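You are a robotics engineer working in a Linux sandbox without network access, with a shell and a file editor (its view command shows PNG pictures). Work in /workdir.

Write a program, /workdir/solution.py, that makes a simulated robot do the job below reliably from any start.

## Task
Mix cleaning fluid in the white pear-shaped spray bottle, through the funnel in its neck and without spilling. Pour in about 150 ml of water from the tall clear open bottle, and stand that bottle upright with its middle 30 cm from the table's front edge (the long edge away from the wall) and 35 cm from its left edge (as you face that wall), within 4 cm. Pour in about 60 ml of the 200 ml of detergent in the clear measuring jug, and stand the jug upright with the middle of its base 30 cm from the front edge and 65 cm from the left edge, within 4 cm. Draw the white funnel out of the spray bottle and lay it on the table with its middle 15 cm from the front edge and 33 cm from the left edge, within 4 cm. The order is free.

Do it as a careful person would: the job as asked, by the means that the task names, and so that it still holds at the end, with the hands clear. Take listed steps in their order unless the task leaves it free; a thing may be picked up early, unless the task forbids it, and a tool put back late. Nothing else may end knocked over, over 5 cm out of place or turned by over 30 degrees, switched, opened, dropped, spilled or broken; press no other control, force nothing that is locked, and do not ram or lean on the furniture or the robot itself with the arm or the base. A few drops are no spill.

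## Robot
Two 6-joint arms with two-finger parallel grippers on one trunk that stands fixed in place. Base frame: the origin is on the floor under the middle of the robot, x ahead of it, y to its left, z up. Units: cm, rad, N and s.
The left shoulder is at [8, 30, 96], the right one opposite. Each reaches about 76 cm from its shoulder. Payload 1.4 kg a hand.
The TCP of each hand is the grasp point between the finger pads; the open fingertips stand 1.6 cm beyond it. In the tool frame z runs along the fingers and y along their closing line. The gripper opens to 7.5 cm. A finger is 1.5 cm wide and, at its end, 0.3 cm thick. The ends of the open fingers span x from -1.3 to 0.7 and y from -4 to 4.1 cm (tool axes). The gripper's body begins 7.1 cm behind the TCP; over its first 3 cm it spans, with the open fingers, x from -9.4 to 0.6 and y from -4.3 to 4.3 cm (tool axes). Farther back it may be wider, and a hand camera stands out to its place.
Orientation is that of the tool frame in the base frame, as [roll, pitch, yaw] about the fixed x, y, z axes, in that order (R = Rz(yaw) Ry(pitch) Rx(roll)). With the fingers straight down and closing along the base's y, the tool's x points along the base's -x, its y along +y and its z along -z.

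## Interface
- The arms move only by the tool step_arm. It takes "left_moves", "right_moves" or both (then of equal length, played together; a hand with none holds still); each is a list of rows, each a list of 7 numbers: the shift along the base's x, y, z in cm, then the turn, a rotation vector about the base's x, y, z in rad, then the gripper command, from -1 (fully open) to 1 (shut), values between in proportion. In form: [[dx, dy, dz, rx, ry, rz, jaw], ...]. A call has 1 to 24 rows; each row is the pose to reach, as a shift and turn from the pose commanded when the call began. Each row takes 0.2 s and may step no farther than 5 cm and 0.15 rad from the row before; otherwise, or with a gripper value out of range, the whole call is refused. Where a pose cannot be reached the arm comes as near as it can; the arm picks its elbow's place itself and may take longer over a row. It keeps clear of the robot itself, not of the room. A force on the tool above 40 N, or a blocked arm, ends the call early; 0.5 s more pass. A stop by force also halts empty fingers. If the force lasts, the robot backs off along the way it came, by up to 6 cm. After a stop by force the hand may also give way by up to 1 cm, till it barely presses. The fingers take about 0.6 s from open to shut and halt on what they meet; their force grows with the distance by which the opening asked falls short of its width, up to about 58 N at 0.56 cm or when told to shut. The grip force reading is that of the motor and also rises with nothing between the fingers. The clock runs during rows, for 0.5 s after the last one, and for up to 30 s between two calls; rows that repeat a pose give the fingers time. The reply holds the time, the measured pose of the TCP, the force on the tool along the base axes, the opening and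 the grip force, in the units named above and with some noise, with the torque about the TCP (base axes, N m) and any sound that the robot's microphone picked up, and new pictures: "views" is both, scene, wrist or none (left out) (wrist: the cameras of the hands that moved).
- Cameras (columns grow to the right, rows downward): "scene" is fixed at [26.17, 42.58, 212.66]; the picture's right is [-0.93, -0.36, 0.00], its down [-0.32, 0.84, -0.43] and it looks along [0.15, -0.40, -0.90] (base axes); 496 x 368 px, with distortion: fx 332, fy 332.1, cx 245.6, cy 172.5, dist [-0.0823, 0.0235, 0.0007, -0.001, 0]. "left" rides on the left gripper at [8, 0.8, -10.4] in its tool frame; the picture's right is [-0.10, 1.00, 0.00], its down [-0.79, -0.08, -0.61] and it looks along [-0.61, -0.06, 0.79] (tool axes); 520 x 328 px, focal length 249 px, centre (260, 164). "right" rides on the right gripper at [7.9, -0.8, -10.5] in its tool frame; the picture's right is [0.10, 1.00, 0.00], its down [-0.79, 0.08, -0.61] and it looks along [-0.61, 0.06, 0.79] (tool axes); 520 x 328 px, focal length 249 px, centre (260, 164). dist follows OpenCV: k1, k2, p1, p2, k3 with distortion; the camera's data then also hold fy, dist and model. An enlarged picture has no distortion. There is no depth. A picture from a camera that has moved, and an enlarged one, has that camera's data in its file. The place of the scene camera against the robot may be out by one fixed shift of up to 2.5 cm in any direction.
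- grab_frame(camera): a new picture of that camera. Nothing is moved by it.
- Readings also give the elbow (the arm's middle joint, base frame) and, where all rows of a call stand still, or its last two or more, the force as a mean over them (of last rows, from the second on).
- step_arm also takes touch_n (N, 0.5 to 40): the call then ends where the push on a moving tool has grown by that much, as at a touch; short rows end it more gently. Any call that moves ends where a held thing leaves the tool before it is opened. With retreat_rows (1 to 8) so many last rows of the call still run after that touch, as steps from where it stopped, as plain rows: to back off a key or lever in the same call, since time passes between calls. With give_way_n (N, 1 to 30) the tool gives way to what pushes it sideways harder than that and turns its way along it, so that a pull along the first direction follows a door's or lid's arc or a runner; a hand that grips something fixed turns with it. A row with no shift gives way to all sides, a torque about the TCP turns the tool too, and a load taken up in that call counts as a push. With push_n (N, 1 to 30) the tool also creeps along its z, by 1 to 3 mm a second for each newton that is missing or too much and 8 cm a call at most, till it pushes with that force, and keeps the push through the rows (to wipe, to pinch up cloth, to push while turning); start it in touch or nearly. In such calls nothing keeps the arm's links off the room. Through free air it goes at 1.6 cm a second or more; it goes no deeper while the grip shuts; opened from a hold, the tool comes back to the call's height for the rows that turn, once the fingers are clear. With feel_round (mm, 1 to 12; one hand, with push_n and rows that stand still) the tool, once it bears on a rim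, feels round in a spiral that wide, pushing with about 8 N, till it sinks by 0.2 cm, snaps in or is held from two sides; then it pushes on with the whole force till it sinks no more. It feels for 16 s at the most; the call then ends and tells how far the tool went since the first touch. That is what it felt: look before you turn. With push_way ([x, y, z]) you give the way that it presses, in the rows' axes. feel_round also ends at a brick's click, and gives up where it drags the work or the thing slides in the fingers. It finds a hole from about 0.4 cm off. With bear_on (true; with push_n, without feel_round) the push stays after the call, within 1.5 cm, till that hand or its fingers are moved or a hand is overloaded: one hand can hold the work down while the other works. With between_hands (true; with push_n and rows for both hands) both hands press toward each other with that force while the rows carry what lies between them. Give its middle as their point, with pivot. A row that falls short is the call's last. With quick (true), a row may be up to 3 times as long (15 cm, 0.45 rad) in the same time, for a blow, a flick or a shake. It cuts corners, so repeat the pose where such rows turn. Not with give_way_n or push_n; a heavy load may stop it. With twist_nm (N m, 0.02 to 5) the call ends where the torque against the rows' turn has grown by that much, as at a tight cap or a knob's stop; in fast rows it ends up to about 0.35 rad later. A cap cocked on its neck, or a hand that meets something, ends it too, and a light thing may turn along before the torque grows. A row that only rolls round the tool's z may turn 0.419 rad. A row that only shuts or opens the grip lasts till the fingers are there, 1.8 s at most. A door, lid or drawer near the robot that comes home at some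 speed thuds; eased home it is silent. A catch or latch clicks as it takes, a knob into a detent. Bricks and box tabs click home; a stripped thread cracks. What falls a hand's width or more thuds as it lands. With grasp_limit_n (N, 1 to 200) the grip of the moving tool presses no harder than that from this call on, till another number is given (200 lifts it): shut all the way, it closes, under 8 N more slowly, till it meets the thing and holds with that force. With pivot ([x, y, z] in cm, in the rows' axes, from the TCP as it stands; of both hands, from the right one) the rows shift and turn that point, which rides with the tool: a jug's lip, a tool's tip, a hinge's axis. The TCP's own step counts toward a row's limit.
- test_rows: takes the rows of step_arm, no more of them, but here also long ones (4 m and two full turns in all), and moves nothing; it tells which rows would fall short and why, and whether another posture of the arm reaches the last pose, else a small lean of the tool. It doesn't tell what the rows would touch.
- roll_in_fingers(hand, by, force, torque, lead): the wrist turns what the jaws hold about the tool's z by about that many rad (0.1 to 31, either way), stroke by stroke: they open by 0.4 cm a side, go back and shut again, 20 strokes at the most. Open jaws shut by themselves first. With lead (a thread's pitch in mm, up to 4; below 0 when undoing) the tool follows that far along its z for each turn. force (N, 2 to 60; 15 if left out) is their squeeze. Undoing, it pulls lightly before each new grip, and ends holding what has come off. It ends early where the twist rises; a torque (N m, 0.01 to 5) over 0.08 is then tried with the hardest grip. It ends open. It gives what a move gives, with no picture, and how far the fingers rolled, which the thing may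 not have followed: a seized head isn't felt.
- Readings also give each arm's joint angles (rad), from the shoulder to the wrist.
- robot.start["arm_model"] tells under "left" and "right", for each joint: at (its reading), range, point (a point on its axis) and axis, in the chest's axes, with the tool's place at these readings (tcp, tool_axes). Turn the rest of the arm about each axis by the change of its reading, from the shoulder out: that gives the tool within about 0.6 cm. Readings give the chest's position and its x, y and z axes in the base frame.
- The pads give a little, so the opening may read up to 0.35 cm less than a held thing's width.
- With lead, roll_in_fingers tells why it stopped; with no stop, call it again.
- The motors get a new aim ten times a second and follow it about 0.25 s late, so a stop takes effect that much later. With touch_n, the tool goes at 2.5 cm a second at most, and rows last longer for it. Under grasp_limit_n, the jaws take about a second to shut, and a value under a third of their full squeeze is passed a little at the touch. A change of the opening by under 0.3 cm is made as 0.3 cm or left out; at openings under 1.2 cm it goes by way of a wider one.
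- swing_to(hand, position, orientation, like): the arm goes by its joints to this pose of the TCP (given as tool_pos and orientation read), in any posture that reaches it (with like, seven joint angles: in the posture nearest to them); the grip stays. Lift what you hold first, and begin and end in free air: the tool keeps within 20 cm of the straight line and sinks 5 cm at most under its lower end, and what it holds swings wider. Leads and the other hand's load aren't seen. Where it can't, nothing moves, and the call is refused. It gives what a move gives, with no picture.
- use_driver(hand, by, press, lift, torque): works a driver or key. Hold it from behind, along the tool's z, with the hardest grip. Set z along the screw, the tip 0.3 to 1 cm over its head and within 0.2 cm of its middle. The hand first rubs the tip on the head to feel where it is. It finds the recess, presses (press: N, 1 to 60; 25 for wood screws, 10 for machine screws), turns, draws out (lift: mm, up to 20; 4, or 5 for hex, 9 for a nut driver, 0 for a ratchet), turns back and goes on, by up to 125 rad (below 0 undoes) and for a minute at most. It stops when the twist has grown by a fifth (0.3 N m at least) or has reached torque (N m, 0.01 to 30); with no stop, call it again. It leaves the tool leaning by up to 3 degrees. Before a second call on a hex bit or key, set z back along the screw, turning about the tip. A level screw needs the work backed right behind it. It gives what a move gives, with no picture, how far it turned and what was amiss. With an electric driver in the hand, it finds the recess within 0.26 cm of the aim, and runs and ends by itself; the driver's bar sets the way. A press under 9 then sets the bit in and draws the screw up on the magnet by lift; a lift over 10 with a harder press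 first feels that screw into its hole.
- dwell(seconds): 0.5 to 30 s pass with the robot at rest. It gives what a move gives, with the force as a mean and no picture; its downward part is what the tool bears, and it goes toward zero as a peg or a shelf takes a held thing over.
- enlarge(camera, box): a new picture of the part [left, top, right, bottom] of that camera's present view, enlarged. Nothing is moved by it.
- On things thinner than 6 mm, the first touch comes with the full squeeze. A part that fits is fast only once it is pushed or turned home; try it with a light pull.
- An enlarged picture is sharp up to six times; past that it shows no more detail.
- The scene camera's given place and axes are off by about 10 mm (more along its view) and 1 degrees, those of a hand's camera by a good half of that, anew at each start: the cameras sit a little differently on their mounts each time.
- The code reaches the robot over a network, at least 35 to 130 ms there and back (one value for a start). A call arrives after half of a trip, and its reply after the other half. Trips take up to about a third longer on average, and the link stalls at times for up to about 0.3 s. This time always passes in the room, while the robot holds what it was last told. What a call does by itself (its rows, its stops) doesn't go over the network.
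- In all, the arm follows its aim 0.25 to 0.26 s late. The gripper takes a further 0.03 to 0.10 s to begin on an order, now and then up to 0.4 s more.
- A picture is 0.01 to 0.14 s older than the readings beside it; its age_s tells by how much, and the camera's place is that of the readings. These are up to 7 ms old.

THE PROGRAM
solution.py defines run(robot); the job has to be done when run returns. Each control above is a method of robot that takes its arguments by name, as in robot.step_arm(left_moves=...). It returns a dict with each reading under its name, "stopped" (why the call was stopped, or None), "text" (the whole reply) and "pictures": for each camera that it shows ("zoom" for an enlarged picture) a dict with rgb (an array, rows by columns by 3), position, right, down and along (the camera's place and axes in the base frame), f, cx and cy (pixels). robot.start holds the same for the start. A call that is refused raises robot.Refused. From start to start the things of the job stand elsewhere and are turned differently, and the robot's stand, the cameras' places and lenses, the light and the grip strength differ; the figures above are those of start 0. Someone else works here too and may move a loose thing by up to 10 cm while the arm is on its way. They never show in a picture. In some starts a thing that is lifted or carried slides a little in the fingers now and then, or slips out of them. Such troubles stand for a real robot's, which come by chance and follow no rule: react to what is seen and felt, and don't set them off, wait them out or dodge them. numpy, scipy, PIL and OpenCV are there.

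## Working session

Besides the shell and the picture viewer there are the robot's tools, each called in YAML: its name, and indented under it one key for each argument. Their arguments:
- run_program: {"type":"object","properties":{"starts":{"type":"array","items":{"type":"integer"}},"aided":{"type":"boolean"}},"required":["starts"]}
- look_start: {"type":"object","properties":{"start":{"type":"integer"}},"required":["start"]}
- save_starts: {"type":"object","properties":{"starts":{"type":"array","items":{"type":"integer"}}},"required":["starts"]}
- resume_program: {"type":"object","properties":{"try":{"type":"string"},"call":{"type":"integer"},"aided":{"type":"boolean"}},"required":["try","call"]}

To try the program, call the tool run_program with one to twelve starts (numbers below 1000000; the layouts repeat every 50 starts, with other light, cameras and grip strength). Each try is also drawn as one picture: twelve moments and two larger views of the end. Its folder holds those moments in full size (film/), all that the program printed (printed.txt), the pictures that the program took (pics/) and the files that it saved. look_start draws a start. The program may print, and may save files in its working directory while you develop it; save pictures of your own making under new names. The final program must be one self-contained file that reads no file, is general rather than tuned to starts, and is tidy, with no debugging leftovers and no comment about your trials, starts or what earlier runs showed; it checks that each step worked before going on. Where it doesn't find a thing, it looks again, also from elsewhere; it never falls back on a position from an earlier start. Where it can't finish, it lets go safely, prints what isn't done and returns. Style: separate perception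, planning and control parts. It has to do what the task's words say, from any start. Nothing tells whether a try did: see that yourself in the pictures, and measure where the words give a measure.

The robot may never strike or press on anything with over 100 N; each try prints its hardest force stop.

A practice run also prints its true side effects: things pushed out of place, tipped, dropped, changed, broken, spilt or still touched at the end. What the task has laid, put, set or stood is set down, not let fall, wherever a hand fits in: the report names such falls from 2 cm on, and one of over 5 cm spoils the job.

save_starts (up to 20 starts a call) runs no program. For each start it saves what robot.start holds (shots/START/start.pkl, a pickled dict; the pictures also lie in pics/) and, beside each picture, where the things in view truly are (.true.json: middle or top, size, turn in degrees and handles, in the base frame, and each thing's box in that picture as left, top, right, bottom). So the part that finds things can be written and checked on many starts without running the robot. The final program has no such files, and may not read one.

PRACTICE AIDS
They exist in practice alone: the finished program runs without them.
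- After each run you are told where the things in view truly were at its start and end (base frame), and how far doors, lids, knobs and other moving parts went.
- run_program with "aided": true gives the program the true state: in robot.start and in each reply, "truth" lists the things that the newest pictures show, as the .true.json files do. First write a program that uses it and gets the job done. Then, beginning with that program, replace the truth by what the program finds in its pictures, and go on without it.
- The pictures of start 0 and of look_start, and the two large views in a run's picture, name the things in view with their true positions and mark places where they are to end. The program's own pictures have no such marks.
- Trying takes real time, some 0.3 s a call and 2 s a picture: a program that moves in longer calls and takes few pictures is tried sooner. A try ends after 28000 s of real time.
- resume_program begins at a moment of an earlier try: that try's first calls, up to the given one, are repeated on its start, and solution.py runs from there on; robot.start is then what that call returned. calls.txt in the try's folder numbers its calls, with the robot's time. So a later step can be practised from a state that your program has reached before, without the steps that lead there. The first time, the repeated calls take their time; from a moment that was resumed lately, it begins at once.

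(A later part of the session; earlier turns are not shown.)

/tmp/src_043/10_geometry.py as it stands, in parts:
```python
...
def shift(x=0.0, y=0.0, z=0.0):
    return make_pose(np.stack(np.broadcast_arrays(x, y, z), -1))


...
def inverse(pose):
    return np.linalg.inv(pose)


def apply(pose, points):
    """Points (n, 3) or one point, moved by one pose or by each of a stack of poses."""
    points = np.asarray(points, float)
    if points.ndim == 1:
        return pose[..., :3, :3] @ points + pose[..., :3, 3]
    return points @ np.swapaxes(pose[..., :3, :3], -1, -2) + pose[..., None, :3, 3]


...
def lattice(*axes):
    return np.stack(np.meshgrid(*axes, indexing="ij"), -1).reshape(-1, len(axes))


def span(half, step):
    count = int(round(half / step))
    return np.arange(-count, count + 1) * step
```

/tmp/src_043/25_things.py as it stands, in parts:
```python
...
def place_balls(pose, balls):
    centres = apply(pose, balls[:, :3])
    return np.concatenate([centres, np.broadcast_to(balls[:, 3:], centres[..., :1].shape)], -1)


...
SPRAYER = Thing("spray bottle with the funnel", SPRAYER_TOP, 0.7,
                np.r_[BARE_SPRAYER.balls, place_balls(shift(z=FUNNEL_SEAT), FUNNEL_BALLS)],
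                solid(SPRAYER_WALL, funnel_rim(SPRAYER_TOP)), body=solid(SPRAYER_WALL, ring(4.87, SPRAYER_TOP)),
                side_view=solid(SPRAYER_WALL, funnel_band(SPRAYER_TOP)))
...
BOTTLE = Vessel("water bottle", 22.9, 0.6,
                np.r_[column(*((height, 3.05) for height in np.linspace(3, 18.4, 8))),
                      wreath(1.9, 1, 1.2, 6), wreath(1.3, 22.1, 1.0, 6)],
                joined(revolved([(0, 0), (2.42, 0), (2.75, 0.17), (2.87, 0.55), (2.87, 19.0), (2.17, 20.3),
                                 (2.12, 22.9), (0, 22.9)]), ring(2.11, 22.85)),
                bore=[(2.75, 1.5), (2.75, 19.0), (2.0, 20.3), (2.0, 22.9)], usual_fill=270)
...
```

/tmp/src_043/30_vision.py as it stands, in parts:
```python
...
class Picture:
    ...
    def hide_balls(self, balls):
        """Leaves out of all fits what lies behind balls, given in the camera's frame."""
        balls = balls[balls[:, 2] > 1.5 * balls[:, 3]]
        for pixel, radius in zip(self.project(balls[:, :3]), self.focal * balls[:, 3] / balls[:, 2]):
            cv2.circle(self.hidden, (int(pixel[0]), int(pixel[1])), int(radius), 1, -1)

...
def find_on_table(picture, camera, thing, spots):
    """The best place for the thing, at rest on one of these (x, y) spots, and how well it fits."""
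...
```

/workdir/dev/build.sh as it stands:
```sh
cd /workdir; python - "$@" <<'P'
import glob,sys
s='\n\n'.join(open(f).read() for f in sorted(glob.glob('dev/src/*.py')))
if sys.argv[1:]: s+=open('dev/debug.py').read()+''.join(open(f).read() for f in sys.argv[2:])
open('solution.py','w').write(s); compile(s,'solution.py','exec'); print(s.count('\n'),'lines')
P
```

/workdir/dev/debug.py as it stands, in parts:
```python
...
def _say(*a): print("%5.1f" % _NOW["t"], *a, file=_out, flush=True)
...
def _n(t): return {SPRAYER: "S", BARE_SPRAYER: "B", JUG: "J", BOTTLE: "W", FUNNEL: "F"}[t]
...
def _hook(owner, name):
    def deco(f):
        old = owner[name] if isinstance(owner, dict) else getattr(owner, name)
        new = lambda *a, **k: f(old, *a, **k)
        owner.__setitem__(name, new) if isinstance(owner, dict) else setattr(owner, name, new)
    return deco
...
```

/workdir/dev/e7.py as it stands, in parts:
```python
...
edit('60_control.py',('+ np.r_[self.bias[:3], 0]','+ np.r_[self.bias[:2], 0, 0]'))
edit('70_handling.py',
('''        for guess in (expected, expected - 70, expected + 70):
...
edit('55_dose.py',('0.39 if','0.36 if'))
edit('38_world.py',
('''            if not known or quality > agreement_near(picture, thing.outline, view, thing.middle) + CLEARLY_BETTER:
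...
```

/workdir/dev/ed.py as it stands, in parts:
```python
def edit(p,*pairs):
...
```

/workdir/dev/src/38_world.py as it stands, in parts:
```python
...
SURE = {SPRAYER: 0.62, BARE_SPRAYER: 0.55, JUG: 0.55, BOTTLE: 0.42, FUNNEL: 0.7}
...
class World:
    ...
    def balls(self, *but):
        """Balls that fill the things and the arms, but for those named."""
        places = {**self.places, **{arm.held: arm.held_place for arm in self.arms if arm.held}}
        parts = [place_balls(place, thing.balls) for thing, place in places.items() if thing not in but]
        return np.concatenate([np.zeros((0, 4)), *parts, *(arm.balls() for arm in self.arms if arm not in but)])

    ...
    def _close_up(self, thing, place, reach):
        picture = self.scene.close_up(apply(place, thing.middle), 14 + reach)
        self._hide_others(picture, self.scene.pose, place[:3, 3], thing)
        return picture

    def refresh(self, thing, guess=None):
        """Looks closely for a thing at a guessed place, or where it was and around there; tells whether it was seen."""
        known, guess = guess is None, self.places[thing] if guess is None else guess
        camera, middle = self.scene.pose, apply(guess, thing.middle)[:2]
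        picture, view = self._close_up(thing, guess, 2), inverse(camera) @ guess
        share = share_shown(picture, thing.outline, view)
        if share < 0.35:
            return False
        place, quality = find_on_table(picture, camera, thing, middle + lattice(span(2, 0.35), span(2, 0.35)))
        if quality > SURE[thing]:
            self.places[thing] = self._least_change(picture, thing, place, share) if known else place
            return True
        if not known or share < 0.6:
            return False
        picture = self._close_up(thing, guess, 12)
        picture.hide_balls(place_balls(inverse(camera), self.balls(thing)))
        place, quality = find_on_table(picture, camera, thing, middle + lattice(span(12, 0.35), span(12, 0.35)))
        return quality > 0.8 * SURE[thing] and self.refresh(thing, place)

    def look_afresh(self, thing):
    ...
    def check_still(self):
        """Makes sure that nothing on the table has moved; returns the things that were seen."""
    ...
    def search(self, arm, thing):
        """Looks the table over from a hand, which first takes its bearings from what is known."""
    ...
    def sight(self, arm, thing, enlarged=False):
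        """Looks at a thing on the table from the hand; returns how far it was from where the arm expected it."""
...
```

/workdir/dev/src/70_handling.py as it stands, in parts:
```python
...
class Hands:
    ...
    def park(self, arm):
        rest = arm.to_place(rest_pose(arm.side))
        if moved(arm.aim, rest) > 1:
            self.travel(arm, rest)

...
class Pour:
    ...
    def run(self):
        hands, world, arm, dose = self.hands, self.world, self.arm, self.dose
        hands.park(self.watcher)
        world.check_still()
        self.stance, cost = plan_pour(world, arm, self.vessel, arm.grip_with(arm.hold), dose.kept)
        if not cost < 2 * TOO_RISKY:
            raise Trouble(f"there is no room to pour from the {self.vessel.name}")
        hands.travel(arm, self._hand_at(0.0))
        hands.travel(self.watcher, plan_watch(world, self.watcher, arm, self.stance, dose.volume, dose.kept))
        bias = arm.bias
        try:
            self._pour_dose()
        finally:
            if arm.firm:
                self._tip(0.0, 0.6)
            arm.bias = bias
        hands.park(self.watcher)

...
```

View /workdir/runs/046_start228/film.png

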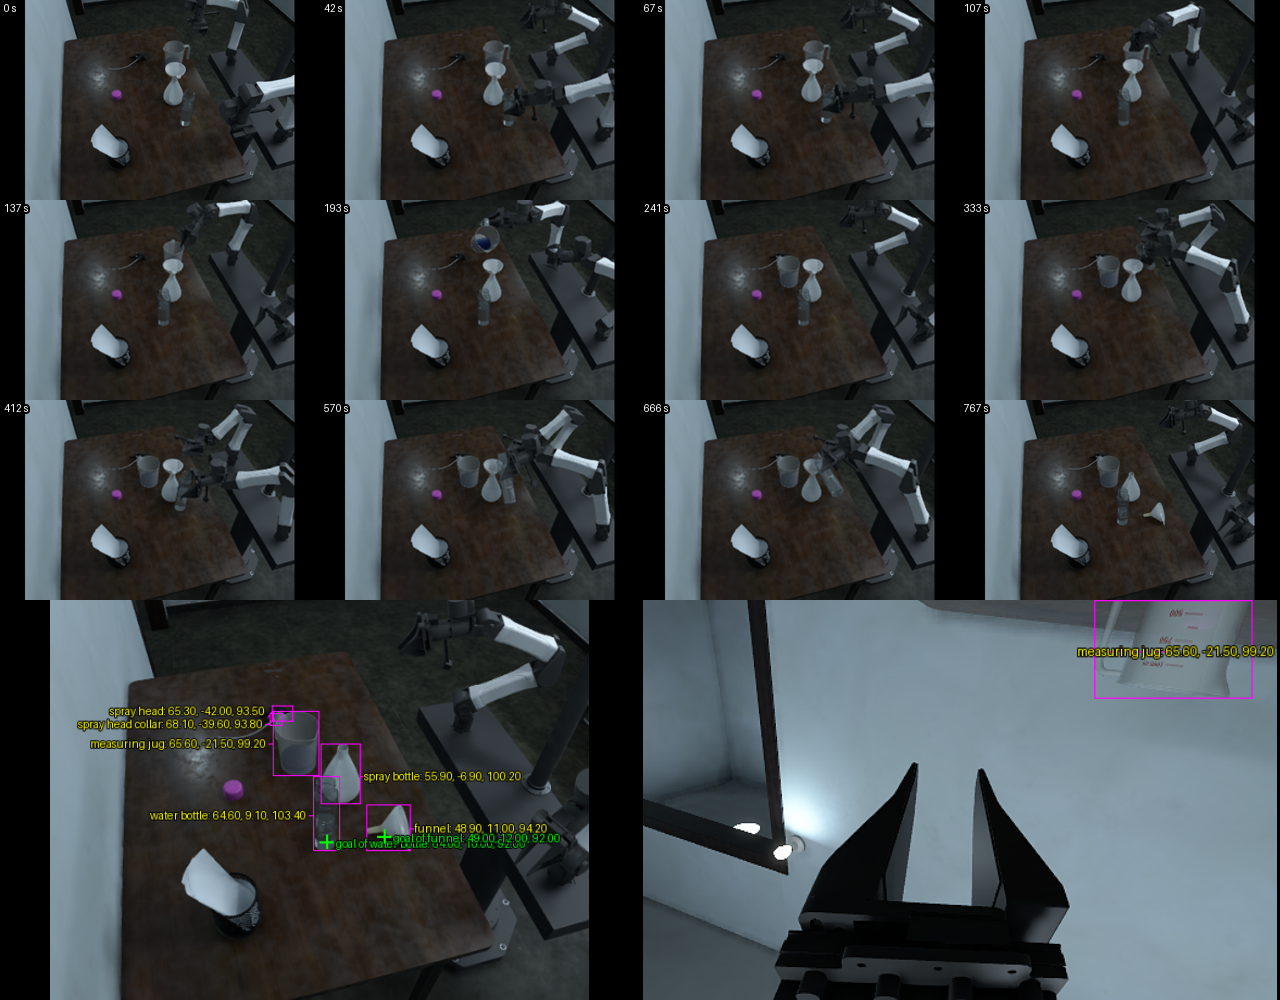

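```bash
cd /workdir/dev; python - <<'E'
from ed import edit
edit('38_world.py',('''        if not known or share < 0.6:
            return False
        picture = self._close_up(thing, guess, 12)
        picture.hide_balls(place_balls(inverse(camera), self.balls(thing)))
        place, quality = find_on_table(picture, camera, thing, middle + lattice(span(12, 0.35), span(12, 0.35)))
        return quality > 0.8 * SURE[thing] and self.refresh(thing, place)
''','''        return known and share > 0.6 and self.look_around(thing)

    def look_around(self, thing):
        """Looks for a thing wherever it may have been moved to; tells whether it was seen at a new place."""
        camera, middle = self.scene.pose, apply(self.places[thing], thing.middle)[:2]
        picture = self._close_up(thing, self.places[thing], 12)
        picture.hide_balls(place_balls(inverse(camera), self.balls(thing)))
        place, quality = find_on_table(picture, camera, thing, middle + lattice(span(12, 0.35), span(12, 0.35)))
        elsewhere = np.linalg.norm(apply(place, thing.middle)[:2] - middle) > 1.2
        return elsewhere and quality > 0.8 * SURE[thing] and self.refresh(thing, place)
'''))
edit('70_handling.py',('''        hands.park(self.watcher)
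        world.check_still()
''','''        hands.park(self.watcher)
        if SPRAYER not in world.check_still():      # the arm hides its place, which it may have left
            world.look_around(SPRAYER)
'''))
E
awk 'length>120' src/*.py
cat > x_move2.py <<'E'

@_hook(globals(), "plan_pour")
def _(old, world, arm, vessel, *a):
    return old(world, arm, vessel, *a)
@_hook(Pour, "run")
def _(old, self):
    w = self.world; w.places[SPRAYER] = shift(-6.84, -5.71) @ w.places[SPRAYER]; _say("INJECT")
    old(self)
@_hook(Pour, "_pour_dose")
def _(old, self):
    self.world.sight(self.watcher, SPRAYER, enlarged=True); self.dose.fill = self.dose.volume + self.dose.amount
@_hook(Job, "due")
def _(old, self): return [t for t in old(self) if t is BOTTLE]
@_hook(Job, "check_place")
def _(old, self, thing): return thing is BOTTLE and old(self, thing)
@_hook(World, "check_still")
def _(old, self):
    r = old(self); _say("  still", [_n(t) for t in r]); return r
E
cd ..; bash dev/build.sh dev dev/x_move2.py
```

```text
2446 lines
```

run_program:
  starts: [228]
  aided: true

```text
start 228: the program ran to its end; ended at 393 s after 516 calls; force stops 0; side effects: none; picture: runs/047_start228/film.png
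truly, at the start (base frame, cm): water bottle middle [53.5, 12.5, 103.4], turned 50.0 degrees; spray bottle middle [55.0, -4.0, 100.2], turned -90.0 degrees; brown table top [74.5, -15.0, 92.0], turned -90.0 degrees; measuring jug middle [45.5, -30.6, 99.2], turned -175.0 degrees; funnel middle [55.0, -3.1, 109.4], turned -90.0 degrees; spray head middle [65.3, -42.0, 93.5], turned to -0.0 degrees (shut 0.0, open 360.0)
truly, at the end (base frame, cm): water bottle middle [52.1, 12.0, 103.4], turned 50.0 degrees; spray bottle middle [55.0, -4.0, 100.2], turned -90.0 degrees; brown table top [74.5, -15.0, 92.0], turned -90.0 degrees; measuring jug middle [45.5, -30.6, 99.2], turned -175.0 degrees; funnel middle [55.0, -3.1, 109.4], turned -90.0 degrees; spray head middle [65.3, -42.0, 93.5], turned to -0.0 degrees (shut 0.0, open 360.0)
truly, parts that move: spray head turns from 0 (shut) to 360 (open) degrees: -0 at the start, -0 to -0 on the way, -0 at the end
Trying again, as the water bottle slid in the fingers.
Trying again, as the spray bottle with the funnel has moved.
Trying again, as the spray bottle with the funnel has moved.
Trying again, as the spray bottle with the funnel has moved.
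Trying again, as the water bottle slid in the fingers.
Trying again, as the spray bottle with the funnel has moved.
Trying again, as the spray bottle with the funnel has moved.
Trying again, as the spray bottle with the funnel has moved.
Trying again, as the spray bottle with the funnel has moved.
Giving up, as the water bottle could not be dealt with.
Poured about 0 ml of water.
Poured about 0 ml of detergent.
Not done: pouring the water, pouring the detergent, putting the water bottle in its place, putting the measuring jug in its place, putting the funnel in its place.
```

```bash
cd /workdir; cut -c1-150 runs/047_start228/debug.txt | grep -A14 INJECT | head -30
```

```text
 70.3 INJECT
 70.3   weak scene fit S [44.68 -8.2 ] q0.18 #11
 70.3   scene: S q0.88 [ 21.01 -48.47] yaw 89 MOVED [6.8 5.7 0. ] [ 0.   0.  -0.1] #12
 70.3   scene: S q0.88 [ 21.01 -48.47] yaw 89 MOVED [6.8 5.7 0. ] [ 0.   0.  -0.1] #13
 70.3 TROUBLE the spray bottle with the funnel has moved
 70.3 INJECT
 70.3   weak scene fit S [44.62 -8.36] q0.18 #14
 70.3   scene: S q0.88 [ 21.01 -48.47] yaw 89 MOVED [ 6.8  5.7 -0. ] [ 0.  0. -0.] #15
 70.3   scene: S q0.88 [ 21.01 -48.47] yaw 89 MOVED [ 6.8  5.7 -0. ] [ 0.  0. -0.] #16
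 70.3 TROUBLE the spray bottle with the funnel has moved
 70.3 INJECT
 70.3   weak scene fit S [44.6  -8.35] q0.17 #17
 70.3   scene: S q0.88 [ 21.01 -48.47] yaw 89 MOVED [6.8 5.7 0. ] [ 0.  0. -0.] #18
 70.3   scene: S q0.88 [ 21.01 -48.47] yaw 89 MOVED [6.8 5.7 0. ] [ 0.  0. -0.] #19
 70.3 TROUBLE the spray bottle with the funnel has moved
 70.3 INJECT
 70.3   weak scene fit S [44.6  -8.38] q0.18 #20
 70.3   scene: S q0.88 [ 21.01 -48.47] yaw 89 MOVED [ 6.8  5.7 -0. ] [0. 0. 0.] #21
 70.3   scene: S q0.88 [ 21.01 -48.47] yaw 89 MOVED [ 6.8  5.7 -0. ] [0. 0. 0.] #22
 70.3 TROUBLE the spray bottle with the funnel has moved
 78.3   text: ['stopped in row 4 (left hand): the arm was blocked; the commanded pose is now the measured one']
 78.3   lead 6.7 [ 0.6 -0.2  6.6] [ -4.3 -11.1  -0.1] friction 1.0
 79.2   move left [ 50.9  12.4 110.7] az-20 pitch2 miss [ 0.   0.  -1.7] [0.8 2.1 0. ] load [3.27]
 79.2   still ['S', 'J']
 85.2 let go left [ 51.4  12.7 103.9] az-20 pitch10 miss [-0.1  0.   0.3] [-0.2 -0.1  0.1] trim [ 0. -0.  0.] [ 0. -0. -0.] [92.0, 114.9]
 86.4    sprang [ 0.  0. -0.] [-0.  -0.1  0.1]
 91.4 plan handle the water bottle left cost 2.3 [ 51.4  12.7 103.7] az-20 pitch11
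 94.8   still ['S', 'J', 'W']
 94.8 sight left W #23 q0.80/0.80/0.14 surprise 1.24 bias [-0.2  1.1 -2.9] [3.4 6.8 0.3]
 97.9   still ['S', 'J', 'W']
```

```bash
cd /workdir; bash dev/build.sh; python -m pyflakes solution.py 2>&1 | head; grep -n -i -E "truth|debug|trial|earlier run|open\(|pickle|imwrite|start [0-9]|todo" solution.py; awk 'length>120' solution.py; python - <<'E'
import ast,re,collections
s=open('/workdir/solution.py').read(); t=ast.parse(s)
c=collections.Counter(re.findall(r'[A-Za-z_]\w*',s))
names=[n.name for n in ast.walk(t) if isinstance(n,(ast.FunctionDef,ast.ClassDef))]+[x.id for n in ast.walk(t) if isinstance(n,ast.Assign) for g in n.targets for x in ast.walk(g) if isinstance(x,ast.Name)]
print('unused:',sorted({n for n in names if c[n]<2}))
E
cat dev/src/20_shapes.py dev/src/27_robot.py dev/src/34_scene.py dev/src/36_handcam.py
```

```text
2270 lines
python3.13: No module named pyflakes
unused: []
# ----------------------------------------------------------------------------------------------
# Models: outlines of the things
#
# An outline is a function from the eye's place to the points and tangents of the edges seen from
# there, all in the thing's own frame: the origin lies under its axis and z points up.
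# ----------------------------------------------------------------------------------------------

SPACING = 0.35


def curve(points, spacing=SPACING):
    """An edge that is seen from everywhere."""
    points = resample(points, spacing)
    tangents = unit(np.gradient(points, axis=0))
    return lambda eye: (points, tangents)


def ring(radius, height):
    return curve(radius * heading(np.linspace(0, 2 * np.pi, 90)) + height * UP)


def revolved(profile):
    """The silhouette of a solid of revolution, whose profile lists (radius, height) from below."""
    fine = ndimage.gaussian_filter1d(resample(profile, 0.01), 8, axis=0, mode="nearest")[30:-30]
    radius, height = fine.T
    inward, outward = unit(np.gradient(fine, axis=0)).T

    def outline(eye):
        cosine = (radius + inward * (eye[2] - height) / np.maximum(outward, 1e-6)) / np.hypot(*eye[:2])
        seen = np.abs(cosine) < 1
        angle = np.arccos(np.clip(cosine, -1, 1))
        steps = np.hypot(0.01, radius * np.gradient(angle)) * seen
        picks = np.unique(np.searchsorted(np.cumsum(steps), np.arange(SPACING / 2, steps.sum(), SPACING)))
        radial = heading(bearing(eye) + np.r_[angle[picks], -angle[picks]])
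        picks = np.r_[picks, picks]
        points = radius[picks, None] * radial + height[picks, None] * UP
        return points, unit(np.cross(outward[picks, None] * radial - inward[picks, None] * UP, eye - points))

    return outline


def solid(profile, *details):
    """An opaque solid of revolution, and as much of the details as it does not hide."""
    whole = joined(revolved(profile), *details)
    radius, height = np.transpose(profile)

    def outline(eye):
        points, tangents = whole(eye)
        probes = points + np.arange(1.0, 22.0)[:, None, None] * unit(eye - points)
        walls = np.interp(probes[..., 2], height, radius, left=0, right=0)
        clear = (np.hypot(probes[..., 0], probes[..., 1]) > walls - 0.1).all(0)
        return points[clear], tangents[clear]

    return outline


def near_side(rings):
    """Every other point of level rings, less their far side where it is seen too flat to tell from the near one."""
    def outline(eye):
        points, tangents = rings(eye)
        kept = (dot(points * [1, 1, 0], eye - points) > 0) | (unit(eye - points)[:, 2] > 0.2)
        return points[kept][::2], tangents[kept][::2]

    return outline


def bent_bar(path, thickness, width):
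    """The silhouette of an oval bar along a path of (x, z) points; its width lies along y."""
    path = ndimage.gaussian_filter1d(resample(path, SPACING), 1, axis=0, mode="nearest")
    middle = np.insert(path, 1, 0, axis=1)
    along = unit(np.gradient(middle, axis=0))
    wide = np.array([0, width / 2, 0])
    thick = np.cross(along, [0, thickness / 2, 0])

    def outline(eye):
        side = unit(np.cross(along, eye - middle))
        share = unit(np.stack([(side * thick).sum(1), side @ wide], -1))
        reach = share[:, :1] * thick + share[:, 1:] * wide
        return np.r_[middle + reach, middle - reach], np.r_[along, along]

    return outline


def joined(*outlines):
    return lambda eye: tuple(map(np.concatenate, zip(*(outline(eye) for outline in outlines))))
# ----------------------------------------------------------------------------------------------
# Models: the robot
# ----------------------------------------------------------------------------------------------

SIDES = {"left": 1, "right": -1}
FULL_OPENING = 7.5
FINGER_EDGE = [(-3.86, 0, -3), (-0.65, 0, 1.62), (0.6, 0, 1.6), (0.6, 0.26, 1.6), (0.63, 0.72, -1.13),
               (0.78, 2.11, -4.8)]


def finger_outline(side):
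    """What a hand's camera sees of its open fingers, in the tool's frame. The hands mirror each other."""
    finger = np.array(FINGER_EDGE) + [0, FULL_OPENING / 2, 0]
    heel = [(1.12, -5.79, -6.3), (-0.4, -5.79, -6.3)]
    carrier = [(1.12, 2.3, -6.5), (1.12, 0.34, -6.5), (1.12, 0.34, -7.1)]
    return joined(*(curve(np.array(edge) * [1, SIDES[side], 1], 0.15)
                    for edge in (finger, finger * [1, -1, 1], heel, carrier)))


def gripper_blocks(opening):
    """The corners of convex blocks that cover the fingers and their rails, in the tool's frame."""
    heel = lattice([-9.4, 1.15], [0, 2.2], [-6.3])
    tip, root = (np.array(corners) + [0, opening / 2, 0] for corners
                 in (FINGER_EDGE[:5], [*FINGER_EDGE[:3], *FINGER_EDGE[4:], (0.8, 2.35, -5.4), *heel]))
    return [tip, root, tip * [1, -1, 1], root * [1, -1, 1], lattice([-9, 1.2], [-6.2, 6.2], [-6.5, -10])]


SHOULDER = np.array([6.0, 30.0, 96.0])      # on the left arm's first axis
SHOULDER_OFFSET, UPPER_ARM, FOREARM, WRIST_LINK, ELBOW_KINK = 2.0, 26.4, 25.23, 7.4, 0.24
WRIST = np.array([-4.4, 0.0, -16.62])       # where the last two axes meet, in the tool's frame
JOINT_RANGES = np.array([(-2.0, 2.0), (-1.536, 1.536), (0.0, 3.054), (-1.536, 1.536), (-1.536, 1.536), (-2.059, 2.059)])
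STIFFNESS = np.array([8000, 8000, 8000, 1000, 1000, 1000.0])    # N cm / rad
SINKING = np.array([0, 1, 1, 1, 0, 0]) / 115                    # turns of the joints that lower the tool by 1 cm
MOST_LEAD = 4.4     # an arm that ends a move 5 cm short of its command counts as blocked


def shoulder_of(side):
    return SHOULDER * [1, SIDES[side], 1]


def joints_for(side, poses):
    """The joint angles for poses of the tool, and the room (rad) that they leave; under 0 is out of reach."""
    x, z = poses[..., :3, 0], poses[..., :3, 2]
    wrist = apply(poses, WRIST) - shoulder_of(side)
    swing = bearing(wrist)
    out, across = heading(swing), heading(swing + np.pi / 2)
    rise = np.arctan2(z[..., 2], dot(z, out))
    under = np.sin(rise)[..., None] * out - np.cos(rise)[..., None] * UP
    far = dot(wrist, out) - SHOULDER_OFFSET - WRIST_LINK * np.cos(rise)
    high = wrist[..., 2] - WRIST_LINK * np.sin(rise)
    bend = np.arccos(np.clip((far ** 2 + high ** 2 - UPPER_ARM ** 2 - FOREARM ** 2) / (2 * UPPER_ARM * FOREARM), -1, 1))
    lean = np.arctan2(far, high) - np.arctan2(FOREARM * np.sin(bend), UPPER_ARM + FOREARM * np.cos(bend))
    joints = np.stack([swing, lean, bend + ELBOW_KINK, np.pi / 2 - lean - bend - ELBOW_KINK - rise,
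                       np.arcsin(np.clip(dot(z, across), -1, 1)),
                       np.arctan2(dot(np.cross(under, x), z), dot(under, x))], -1)
    room = np.minimum(joints - JOINT_RANGES[:, 0], JOINT_RANGES[:, 1] - joints).min(-1)
    return joints, np.minimum(room, (UPPER_ARM + FOREARM - np.hypot(far, high)) / 15)


def skeleton(side, joints):
    """For joint angles: a point on each axis, each axis, and the tool's pose."""
    swing, lean, elbow, nod, wave, roll = np.moveaxis(joints, -1, 0)
    first = make_pose(shoulder_of(side)) @ turn(z=swing)
    second = first @ shift(SHOULDER_OFFSET) @ turn(y=lean)
    third = second @ shift(z=UPPER_ARM) @ turn(y=elbow - ELBOW_KINK)
    fourth = third @ shift(z=FOREARM) @ turn(y=nod + ELBOW_KINK)
    fifth = fourth @ shift(z=WRIST_LINK) @ turn(x=-wave)
    points = np.stack([frame[..., :3, 3] for frame in (first, second, third, fourth, fifth, fifth)], -2)
    axes = np.stack([first[..., :3, 2], *[first[..., :3, 1]] * 3, -fifth[..., :3, 0], fifth[..., :3, 2]], -2)
    return points, axes, fifth @ turn(z=roll) @ make_pose(-WRIST)


def sag(side, joints, load):
    """How far the joints give under a load: (x, y, z) in the tool's frame, and the weight."""
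    points, axes, tool = skeleton(side, joints)
    centre = (tool @ make_pose(load[..., :3]))[..., None, :3, 3]
    return load[..., 3:] * dot(axes, np.cross(centre - points, -UP)) / STIFFNESS


def droop(side, joints, load):
    """Where that takes the tool, from where it is told to be."""
    told, sunk = (skeleton(side, each)[2][..., :3, 3] for each in (joints, joints + sag(side, joints, load)))
    return sunk - told


def hand_balls(opening):
    finger = np.array([(-0.3, 0, 0.4, 1.2), (-1.2, 0, -2, 1.8), (-1, 0.4, -5, 2.0), (-4.3, 0.4, -5.5, 2.0),
                       (-7.6, 0.2, -7.3, 2.0)]) + [0, opening / 2, 0, 0]
    half = np.r_[finger, [(-1.2, 2.6, -8.3, 2.3), (-4.4, 2.6, -8.3, 2.3), (-7.4, 2.6, -8.3, 2.2)]]
    motor = [(-4.4, 0, -11.5, 3.4), (-4.4, 0, -16, 4.2), (-8.5, 0, -16.6, 3.5)]
    camera = [(1.5, 0, -12.2, 2.0), (5.3, 0, -12.2, 1.8), (9.1, 0, -11.7, 1.8)]
    return np.r_[half, half * [1, -1, 1, 1], motor, camera]


def arm_balls(side, joints):
    """Balls that fill the links of an arm, without its hand."""
    points = skeleton(side, joints)[0]
    shares = np.linspace(0.2, 1, 5)[:, None]
    centres = np.concatenate([points[..., k, None, :] * (1 - shares) + points[..., k + 1, None, :] * shares
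                              for k in (1, 2)], -2)
    radii = np.array([5, 5, 5, 5.5, 7.5, 7, 6, 5, 4.5, 4.5])[:, None]
    return np.concatenate([centres, np.broadcast_to(radii, centres[..., :1].shape)], -1)
# ----------------------------------------------------------------------------------------------
# Perception: the scene camera
# ----------------------------------------------------------------------------------------------


def camera_pose(data):
    pose = make_pose(data["position"])
    pose[:3, :3] = Rotation.from_matrix(np.c_[data["right"], data["down"], data["along"]]).as_matrix()
    return pose


def as_picture(data):
    return Picture(data["rgb"], data["f"], (data["cx"], data["cy"]))


class SceneCamera:
    """The fixed camera. The table's edges put its pose right; then it finds what stands on the table."""

    ZOOM = 2.6

    def __init__(self, link):
        self.link = link
        self.data = link.start["pictures"]["scene"]
        self.pose = camera_pose(self.data)
        self.size = np.array(self.data["rgb"].shape[1::-1])
        self.centre = np.array([self.data["cx"], self.data["cy"]])

    def _enlarge(self, corner, size):
        box = [int(value) for value in np.r_[corner, corner + size]]
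        return self.link.call("enlarge", camera="scene", box=box)["pictures"]["zoom"]

    def panorama(self):
        """The whole view, put together from nine enlarged pictures."""
        size = tuple(int(side) for side in self.size * self.ZOOM)
        focal, centre = self.data["f"] * self.ZOOM, self.centre * self.ZOOM
        rgb, missing = np.zeros((size[1], size[0], 3), np.uint8), np.ones(size[::-1], np.uint8)
        for corner in lattice([0, 0.32, 0.64], [0, 0.32, 0.64]):
            part = self._enlarge(corner * self.size, 0.36 * self.size)
            scale = focal / part["f"]
            warp = np.c_[scale * np.eye(2), centre - scale * np.array([part["cx"], part["cy"]])]
            filled = cv2.erode((part["rgb"].max(2) > 0).astype(np.uint8), np.ones((3, 3)), borderValue=0)
            fresh = cv2.warpAffine(filled, warp, size, flags=cv2.INTER_NEAREST) * missing > 0
            rgb[fresh] = cv2.warpAffine(np.asarray(part["rgb"], np.uint8), warp, size)[fresh]
            missing[fresh] = 0
        picture = Picture(rgb, focal, centre)
        picture.hidden = cv2.dilate(missing, np.ones((9, 9)))
        return picture

    def close_up(self, point, half):
        """An enlarged picture that reaches this far to each side of the point."""
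        local = apply(inverse(self.pose), point)
        ray = local[:2] / local[2]
        pixel = self.centre + self.data["f"] * ray * (1 + self.data.get("dist", [0])[0] * ray @ ray)
        size = self.size * min(1.0, 2 * half * self.data["f"] / local[2] / self.size[1])
        return as_picture(self._enlarge(np.clip(pixel - size / 2, 0, self.size - size), size))

    def find_table(self, panorama):
        """The pose of the table's front left corner. Also corrects the camera's own pose."""
        small = cv2.resize(panorama.rgb, None, fx=1 / 3, fy=1 / 3, interpolation=cv2.INTER_AREA) + 6
        warmth = 150 * np.log(small[..., :1] / small[..., 1:2])
        coarse = Picture(np.dstack([warmth, warmth, 20 * np.log(small[..., 1:2])]),
                         panorama.focal / 3, (panorama.centre - 1) / 3)
        coarse.hidden = cv2.dilate(cv2.resize(panorama.hidden, small.shape[1::-1]), np.ones((5, 5)))
        given = camera_pose(self.data)
        places = lattice(np.arange(15, 55, 1.0), np.arange(5, 85, 1.0), [0])
        scores = agreement(coarse, table_outline, inverse(given) @ standing(places), 3)
        spread = [1.5] * 3 + [1.2 * DEG] * 3 + [500, 500, 0.3 * DEG]

        def pose_of(values):
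            return inverse(nudge(values, given[:3, 3]) @ given) @ standing(values[..., 6:])

        fits = [refine(coarse, table_outline, pose_of, np.r_[np.zeros(6), places[i]], spread, (12, 8, 5, 3, 2))
                for i in best_apart(scores, places, 5, 3)]
        values, quality = max(fits, key=lambda each: each[1])
        if quality < 0.4:
            raise Trouble("the table's edges were not found")
        values, _ = refine(panorama, table_outline, pose_of, values, spread, (4, 3, 2))
        self.pose = nudge(values, given[:3, 3]) @ given
        return standing(values[6:])

    def find_clutter(self, panorama, table):
        """Balls over whatever else lies on the table, which is told by its sharp edges."""
        cell = 2.5
        cells = apply(table, lattice(np.arange(4, 60, cell), np.arange(4 - TABLE_WIDTH, -3, cell), [2.0]))
        points = cells[:, None] + lattice(span(1, 0.25), span(1, 0.25), [0])
        pixels = panorama.project(apply(inverse(self.pose), points))
        shades = np.log(cv2.GaussianBlur(panorama.rgb, (0, 0), 1) + 8)
        sharp = cv2.morphologyEx(shades, cv2.MORPH_GRADIENT, np.ones((5, 5))).max(2)
        taken = ((sample(sharp, pixels) > 0.55) & panorama.shows(pixels)).mean(1) > 0.2
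        return np.c_[cells[taken], np.full(taken.sum(), cell)]
# ----------------------------------------------------------------------------------------------
# Perception: the hand cameras
# ----------------------------------------------------------------------------------------------


def reading_pose(reply, side):
    pose = make_pose(reply[side + "_tool_pos"])
    pose[:3, :3] = Rotation.from_euler("xyz", reply[side + "_orientation"]).as_matrix()
    return pose


class HandCamera:
    """The camera on a hand. The fingers that it sees tell where it really sits."""

    def __init__(self, link, side):
        self.link, self.side = link, side
        self.data = link.start["pictures"][side]
        self.mount = inverse(reading_pose(link.start, side)) @ camera_pose(self.data)
        self.latest = None

    def _take(self, box=None):
        if box is None:
            return as_picture(self.link.call("grab_frame", camera=self.side)["pictures"][self.side])
        return as_picture(self.link.call("enlarge", camera=self.side, box=box)["pictures"]["zoom"])

    def calibrate(self):
        """Fits the mount to the open fingers, seen against something light; tells whether that worked."""
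        given = self.mount
        values, quality = fit(self._take(), finger_outline(self.side),
                              lambda step: inverse(nudge(step, given[:3, 3]) @ given), [0.6] * 3 + [0.4 * DEG] * 3)
        if quality > 0.6:
            self.mount = nudge(values, given[:3, 3]) @ given
        return quality > 0.6

    def _mask(self, picture, opening):
        for corners in gripper_blocks(opening):
            picture.hide(apply(inverse(self.mount), corners), int(4 * picture.focal / self.data["f"]))
        return picture

    def covers(self, points):
        """Which points, given in the tool's frame, would be in view past the open fingers."""
        picture = self._mask(as_picture(self.data), FULL_OPENING)
        return picture.shows(picture.project(apply(inverse(self.mount), points)))

    def look(self, opening, box=None):
        """A picture, or an enlarged part of one, with the gripper left out."""
        self.latest = self._mask(self._take(box), opening)
        return self.latest

    def close_up(self, opening, balls):
        """An enlarged picture of balls given in the camera's frame."""
        size = np.array(self.data["rgb"].shape[1::-1])
        reaches = 1.3 * balls[:, 3:] + 0.8
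        corners = np.r_[balls[:, :2] - reaches, balls[:, :2] + reaches]
        pixels = [self.data["cx"], self.data["cy"]] + self.data["f"] * corners / np.tile(balls[:, 2:3], (2, 1))
        part = size * min(1.0, (np.ptp(pixels, axis=0) / size).max())
        corner = np.clip((pixels.min(0) + pixels.max(0) - part) / 2, 0, size - part)
        return self.look(opening, [int(value) for value in np.r_[corner, corner + part]])
```

run_program:
  starts: [228,169,78,278]

```text
start 228: the program ran to its end; ended at 490 s after 483 calls; force stops 0; side effects: none; picture: runs/048_start228/film.png
truly, at the start (base frame, cm): water bottle middle [53.5, 12.5, 103.4], turned 50.0 degrees; spray bottle middle [55.0, -4.0, 100.2], turned -90.0 degrees; brown table top [74.5, -15.0, 92.0], turned -90.0 degrees; measuring jug middle [45.5, -30.6, 99.2], turned -175.0 degrees; funnel middle [55.0, -3.1, 109.4], turned -90.0 degrees; spray head middle [65.3, -42.0, 93.5], turned to -0.0 degrees (shut 0.0, open 360.0)
truly, at the end (base frame, cm): water bottle middle [64.2, 9.2, 103.4], turned 34.0 degrees; spray bottle middle [55.0, -3.9, 100.2], turned -89.0 degrees; brown table top [74.5, -15.0, 92.0], turned -90.0 degrees; measuring jug middle [65.4, -21.5, 99.2], turned -70.0 degrees; funnel middle [49.8, 10.5, 94.1], turned -29.0 degrees; spray head middle [65.3, -42.0, 93.5], turned to -0.0 degrees (shut 0.0, open 360.0); spray head collar middle [68.1, -39.6, 93.8], turned 130.0 degrees
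truly, parts that move: spray head turns from 0 (shut) to 360 (open) degrees: -0 at the start, -0 to -0 on the way, -0 at the end; spray head trigger turns from 0 (shut) to 20 (open) degrees: -0 at the start, -0 to -0 on the way, -0 at the end; spray nozzle turns from 0 (shut) to 180 (open) degrees: 90 at the start, 90 to 90 on the way, 90 at the end; dip tube turns from 0 (shut) to 60 (open) degrees: -0.6 at the start, -0.6 to -0.6 on the way, -0.6 at the end
Poured about 151 ml of water.
Poured about 60 ml of detergent.
All done.

start 169: the program ran to its end; ended at 418 s after 342 calls; force stops 0; side effects: none; picture: runs/048_start169/film.png
truly, at the start (base frame, cm): water bottle middle [55.0, 14.0, 103.4], turned -90.0 degrees; spray bottle middle [55.0, -0.5, 100.2], turned -91.0 degrees; brown table top [74.5, -15.0, 92.0], turned -90.0 degrees; measuring jug middle [43.1, -21.3, 99.2], turned -83.0 degrees; funnel middle [55.0, 0.4, 109.4], turned -91.0 degrees; spray head middle [65.3, -42.0, 93.5], turned to -0.0 degrees (shut 0.0, open 360.0)
truly, at the end (base frame, cm): water bottle middle [64.8, 9.4, 103.4], turned -125.0 degrees; spray bottle middle [55.0, -0.5, 100.2], turned -85.0 degrees; brown table top [74.5, -15.0, 92.0], turned -90.0 degrees; measuring jug middle [64.3, -21.0, 99.2], turned -78.0 degrees; funnel middle [48.9, 11.4, 94.1], turned -31.0 degrees; spray head middle [65.3, -42.0, 93.5], turned to -0.0 degrees (shut 0.0, open 360.0); spray head collar middle [68.1, -39.6, 93.8], turned 130.0 degrees
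truly, parts that move: spray head turns from 0 (shut) to 360 (open) degrees: -0 at the start, -0 to -0 on the way, -0 at the end; spray head trigger turns from 0 (shut) to 20 (open) degrees: -0 at the start, -0 to -0 on the way, -0 at the end; spray nozzle turns from 0 (shut) to 180 (open) degrees: 90 at the start, 90 to 90 on the way, 90 at the end; dip tube turns from 0 (shut) to 60 (open) degrees: 0 at the start, 0 to 0 on the way, 0 at the end
Poured about 151 ml of water.
Poured about 59 ml of detergent.
All done.

start 78: the program ran to its end; ended at 506 s after 547 calls; force stops 0; side effects: none; picture: runs/048_start78/film.png
truly, at the start (base frame, cm): water bottle middle [53.5, 12.5, 103.4], turned 50.0 degrees; spray bottle middle [55.0, -4.0, 100.2], turned -90.0 degrees; brown table top [74.5, -15.0, 92.0], turned -90.0 degrees; measuring jug middle [45.5, -30.6, 99.2], turned -175.0 degrees; funnel middle [55.0, -3.1, 109.4], turned -90.0 degrees; spray head middle [65.3, -42.0, 93.5], turned to -0.0 degrees (shut 0.0, open 360.0)
truly, at the end (base frame, cm): water bottle middle [63.5, 8.7, 103.4], turned 49.0 degrees; spray bottle middle [55.1, -3.9, 100.2], turned -88.0 degrees; brown table top [74.5, -15.0, 92.0], turned -90.0 degrees; measuring jug middle [65.2, -21.7, 99.2], turned -77.0 degrees; funnel middle [50.6, 10.4, 94.2], turned -18.0 degrees; spray head middle [65.3, -42.0, 93.5], turned to -0.0 degrees (shut 0.0, open 360.0)
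truly, parts that move: spray head turns from 0 (shut) to 360 (open) degrees: -0 at the start, -0 to -0 on the way, -0 at the end; spray head trigger turns from 0 (shut) to 20 (open) degrees: -0 at the start, -0 to -0 on the way, -0 at the end; spray nozzle turns from 0 (shut) to 180 (open) degrees: 90 at the start, 90 to 90 on the way, 90 at the end; dip tube turns from 0 (shut) to 60 (open) degrees: -0 at the start, -0 to -0 on the way, -0 at the end; dip tube turns from 0 (shut) to 60 (open) degrees: -0 at the start, -0 to -0 on the way, -0 at the end; dip tube turns from 0 (shut) to 60 (open) degrees: 0 at the start, 0 to 0 on the way, 0 at the end; dip tube turns from 0 (shut) to 60 (open) degrees: -0.6 at the start, -0.6 to -0.6 on the way, -0.6 at the end; dip tube turns from 0 (shut) to 60 (open) degrees: -0 at the start, -0 to -0 on the way, -0 at the end
Trying again, as the water bottle slid in the fingers.
Trying again, as the measuring jug slid in the fingers.
Poured about 173 ml of water.
Poured about 59 ml of detergent.
All done.

start 278: the program ran to its end; ended at 477 s after 498 calls; force stops 0; side effects: none; picture: runs/048_start278/film.png
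truly, at the start (base frame, cm): water bottle middle [53.5, 12.5, 103.4], turned 50.0 degrees; spray bottle middle [55.0, -4.0, 100.2], turned -90.0 degrees; brown table top [74.5, -15.0, 92.0], turned -90.0 degrees; measuring jug middle [45.5, -30.6, 99.2], turned -175.0 degrees; funnel middle [55.0, -3.1, 109.4], turned -90.0 degrees; spray head middle [65.3, -42.0, 93.5], turned to -0.0 degrees (shut 0.0, open 360.0)
truly, at the end (base frame, cm): water bottle middle [63.8, 9.7, 103.4], turned 36.0 degrees; spray bottle middle [55.0, -4.0, 100.2], turned -90.0 degrees; brown table top [74.5, -15.0, 92.0], turned -90.0 degrees; measuring jug middle [64.9, -21.5, 99.2], turned -72.0 degrees; funnel middle [50.0, 10.6, 94.1], turned -20.0 degrees; spray head middle [65.3, -42.0, 93.5], turned to -0.0 degrees (shut 0.0, open 360.0)
truly, parts that move: spray head turns from 0 (shut) to 360 (open) degrees: -0 at the start, -0 to -0 on the way, -0 at the end; spray head trigger turns from 0 (shut) to 20 (open) degrees: -0 at the start, -0 to -0 on the way, -0 at the end; spray nozzle turns from 0 (shut) to 180 (open) degrees: 90 at the start, 90 to 90 on the way, 90 at the end; dip tube turns from 0 (shut) to 60 (open) degrees: 0 at the start, 0 to 0 on the way, 0 at the end; dip tube turns from 0 (shut) to 60 (open) degrees: -0.6 at the start, -0.6 to -0.6 on the way, -0.6 at the end; dip tube turns from 0 (shut) to 60 (open) degrees: -0 at the start, -0 to -0 on the way, -0 at the end
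Poured about 142 ml of water.
Poured about 57 ml of detergent.
All done.
```

```bash
cd /workdir; cp solution.py /tmp/solution_048.py; rm -rf /tmp/src_048; cp -r dev/src /tmp/src_048; ls runs/048_start228; ls runs/048_start228/pics | wc -l
```

```text
calls.txt
film
film.png
pics
printed.txt
solution.py
466
```

```bash
cd /workdir; head -3 runs/048_start78/calls.txt | cut -c1-200; grep -n -i "dwell" runs/048_start78/calls.txt | cut -c1-80; bash dev/build.sh dev; for d in runs/04[25]_start* runs/03[78]_start*; do python - $d <<'E'
import sys,re
o=[];w=False
for l in open(sys.argv[1]+'/debug.txt'):
    if 'GAUGE' in l: w='GAUGE W' in l; ex=l.split()[-1]
    if w and 'DOSE fill' in l: o.append('|%.0f'%float(l.split()[3]))
    if w and 'DOSE aimed' in l: o.append('%s:%.0f(%s)'%(l.split()[3],float(re.search(r'left (\S+)',l)[1]),ex))
    if w and 'DOSE aimed' in l: p=re.search(r'poured (\S+)',l)[1]
print(sys.argv[1][5:].replace('start',''),p,*o)
E
done
```

```text
1 3.2 s step_arm
2 3.2 s grab_frame
3 7.8 s step_arm
141:141 118.7 s dwell
166:166 140.5 s dwell
184:184 153.2 s dwell
210:210 175.6 s dwell
228:228 188.7 s dwell
254:254 211.3 s dwell
273:273 225.6 s dwell
2428 lines
042_151 145.7 |270 80.1:216(203) 83.4:153(152) 84.7:124(125)
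042_157 124.7 |270 80.1:268(213) 82.9:223(208) 86.0:145(152)
042_160 159.2 |267 80.2:228(212) 83.3:147(148) 84.9:108(116)
042_163 160.3 |269 80.1:268(212) 82.9:207(209) 85.6:146(149) 86.7:129(125) 87.2:109(116)
042_166 152.9 |259 80.6:234(194) 84.2:159(159) 85.9:120(117) 87.0:106(103)
042_169 152.5 |270 80.1:231(213) 83.3:153(159) 84.6:118(127)
042_171 151.0 |267 80.2:210(205) 83.2:192(150) 85.4:138(151) 85.9:116(119)
042_172 141.2 |264 80.4:229(201) 83.8:155(155) 85.3:123(128)
042_179 151.0 |262 80.5:210(209) 83.2:138(144) 84.3:111(117)
042_181 160.6 |268 80.2:224(208) 83.4:147(144) 85.1:108(116)
042_182 124.7 |262 80.5:250(198) 84.0:171(179) 85.9:137(129)
042_78 149.7 |273 80.0:270(206) 83.2:213(207) 86.2:139(153) 86.9:139(134) 87.1:123(125)
045_166 159.2 |262 80.5:223(193) 84.2:160(144) |146 83.8:146(130) 84.5:146(127) 85.4:126(130) 86.2:123(117) 86.6:102(104)
045_200 141.7 |262 80.5:223(199) 83.9:153(152) 85.2:120(125)
045_201 150.6 |273 80.0:240(213) 83.3:170(168) 84.8:143(145) 85.3:122(126)
045_207 142.9 |267 80.2:264(210) 83.0:202(210) 85.4:141(143) 86.4:124(125)
045_213 143.6 |267 80.3:219(206) 83.4:141(153) 84.3:123(124)
045_222 146.4 |263 80.4:260(201) 83.4:193(198) 86.0:132(132) 87.1:117(115)
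045_223 149.1 |263 80.4:257(202) 83.3:207(204) 85.9:130(145) 86.6:114(113)
045_228 155.3 |278 79.7:240(219) 83.0:184(167) 84.8:145(151) 85.4:123(128)
045_232 150.3 |262 80.5:254(200) 83.9:175(183) 85.9:122(130) 86.7:111(111)
045_235 143.4 |270 80.1:240(209) 83.5:167(171) 84.9:126(134)
045_236 152.8 |264 80.4:223(203) 83.7:153(157) 84.8:124(127) 85.4:111(107)
045_239 144.2 |265 80.3:269(211) 82.9:213(208) 85.8:132(145) 86.7:121(123)
037_100 150.3 |262 80.5:232(204) 83.7:148(154) 85.4:112(114)
037_102 145.7 |264 80.4:221(199) 83.9:143(150) 85.1:118(121)
037_103 144.3 |269 80.1:239(206) 83.6:162(168) 85.0:125(137)
037_105 151.5 |265 80.3:220(200) 83.8:151(151) 85.2:113(118)
037_106 149.8 |274 79.9:248(215) 83.2:177(179) 84.7:125(137)
037_108 152.8 |267 80.2:246(211) 83.4:180(174) 85.4:140(139) 86.3:115(116)
037_109 145.2 |266 80.3:236(211) 83.4:161(162) 85.0:129(133) 85.5:121(115)
037_111 151.8 |268 80.2:253(198) 84.0:172(179) 85.9:131(139) 86.3:116(118)
037_112 152.1 |262 80.5:211(201) 83.6:149(143) 85.2:110(120)
037_114 142.3 |265 80.3:235(206) 83.6:157(166) 84.8:123(128)
037_115 156.4 |268 80.2:218(213) 83.0:166(153) 84.5:137(135) 85.2:112(122)
037_117 150.3 |264 80.4:232(212) 83.3:163(166) 84.6:134(134) 85.2:114(113)
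038_104 157.2 |267 80.2:226(198) 83.9:145(147) 85.5:110(116)
038_109 150.0 |265 80.3:228(210) 83.4:163(164) 84.6:115(118)
038_118 153.5 |262 80.5:218(193) 84.1:135(146) 85.2:109(118)
038_120 143.6 |270 80.1:231(205) 83.6:152(163) 84.8:126(122)
038_123 144.3 |264 80.4:255(202) 83.9:192(186) 86.2:166(143) 87.7:131(132) 88.4:120(116)
038_124 150.4 |263 80.4:243(198) 84.0:162(169) 85.7:113(113)
038_125 152.2 |265 80.3:236(205) 83.6:173(169) 85.2:133(135) 86.0:112(116)
038_126 113.6 |264 80.4:230(204) 83.7:151(147)
038_127 148.4 |259 80.6:246(197) 84.1:165(170) 86.1:111(114)
038_130 146.1 |265 80.4:227(201) 83.8:155(164) 84.8:132(123) 85.7:119(109)
038_61 145.4 |268 |211 81.8:204(168) 83.7:165(164) 85.4:122(129)
038_78 144.0 |275 79.9:278(217) 82.7:253(218) 86.0:165(180) |137 84.1:131(129)
```

run_program:
  starts: [78]
  aided: true

```text
start 78: the program ran to its end; ended at 667 s after 745 calls; force stops 0; side effects: none; picture: runs/049_start78/film.png
truly, at the start (base frame, cm): water bottle middle [53.5, 12.5, 103.4], turned 50.0 degrees; spray bottle middle [55.0, -4.0, 100.2], turned -90.0 degrees; brown table top [74.5, -15.0, 92.0], turned -90.0 degrees; measuring jug middle [45.5, -30.6, 99.2], turned -175.0 degrees; funnel middle [55.0, -3.1, 109.4], turned -90.0 degrees; spray head middle [65.3, -42.0, 93.5], turned to -0.0 degrees (shut 0.0, open 360.0)
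truly, at the end (base frame, cm): water bottle middle [63.6, 9.7, 103.4], turned 37.0 degrees; spray bottle middle [55.0, -3.9, 100.2], turned -86.0 degrees; brown table top [74.5, -15.0, 92.0], turned -90.0 degrees; measuring jug middle [65.3, -21.5, 99.2], turned -61.0 degrees; funnel middle [50.6, 10.3, 94.1], turned -19.0 degrees; spray head middle [65.3, -42.0, 93.5], turned to -0.0 degrees (shut 0.0, open 360.0)
truly, parts that move: spray head turns from 0 (shut) to 360 (open) degrees: -0 at the start, -0 to -0 on the way, -0 at the end; spray head trigger turns from 0 (shut) to 20 (open) degrees: -0 at the start, -0 to -0 on the way, -0 at the end; spray nozzle turns from 0 (shut) to 180 (open) degrees: 90 at the start, 90 to 90 on the way, 90 at the end; dip tube turns from 0 (shut) to 60 (open) degrees: -0 at the start, -0 to -0 on the way, -0 at the end; dip tube turns from 0 (shut) to 60 (open) degrees: 0 at the start, 0 to 0 on the way, 0 at the end; dip tube turns from 0 (shut) to 60 (open) degrees: -0 at the start, -0 to -0 on the way, -0 at the end
Trying again, as the water bottle slid in the fingers.
Trying again, as the measuring jug slipped in the right hand.
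Poured about 172 ml of water.
Poured about 57 ml of detergent.
All done.
```

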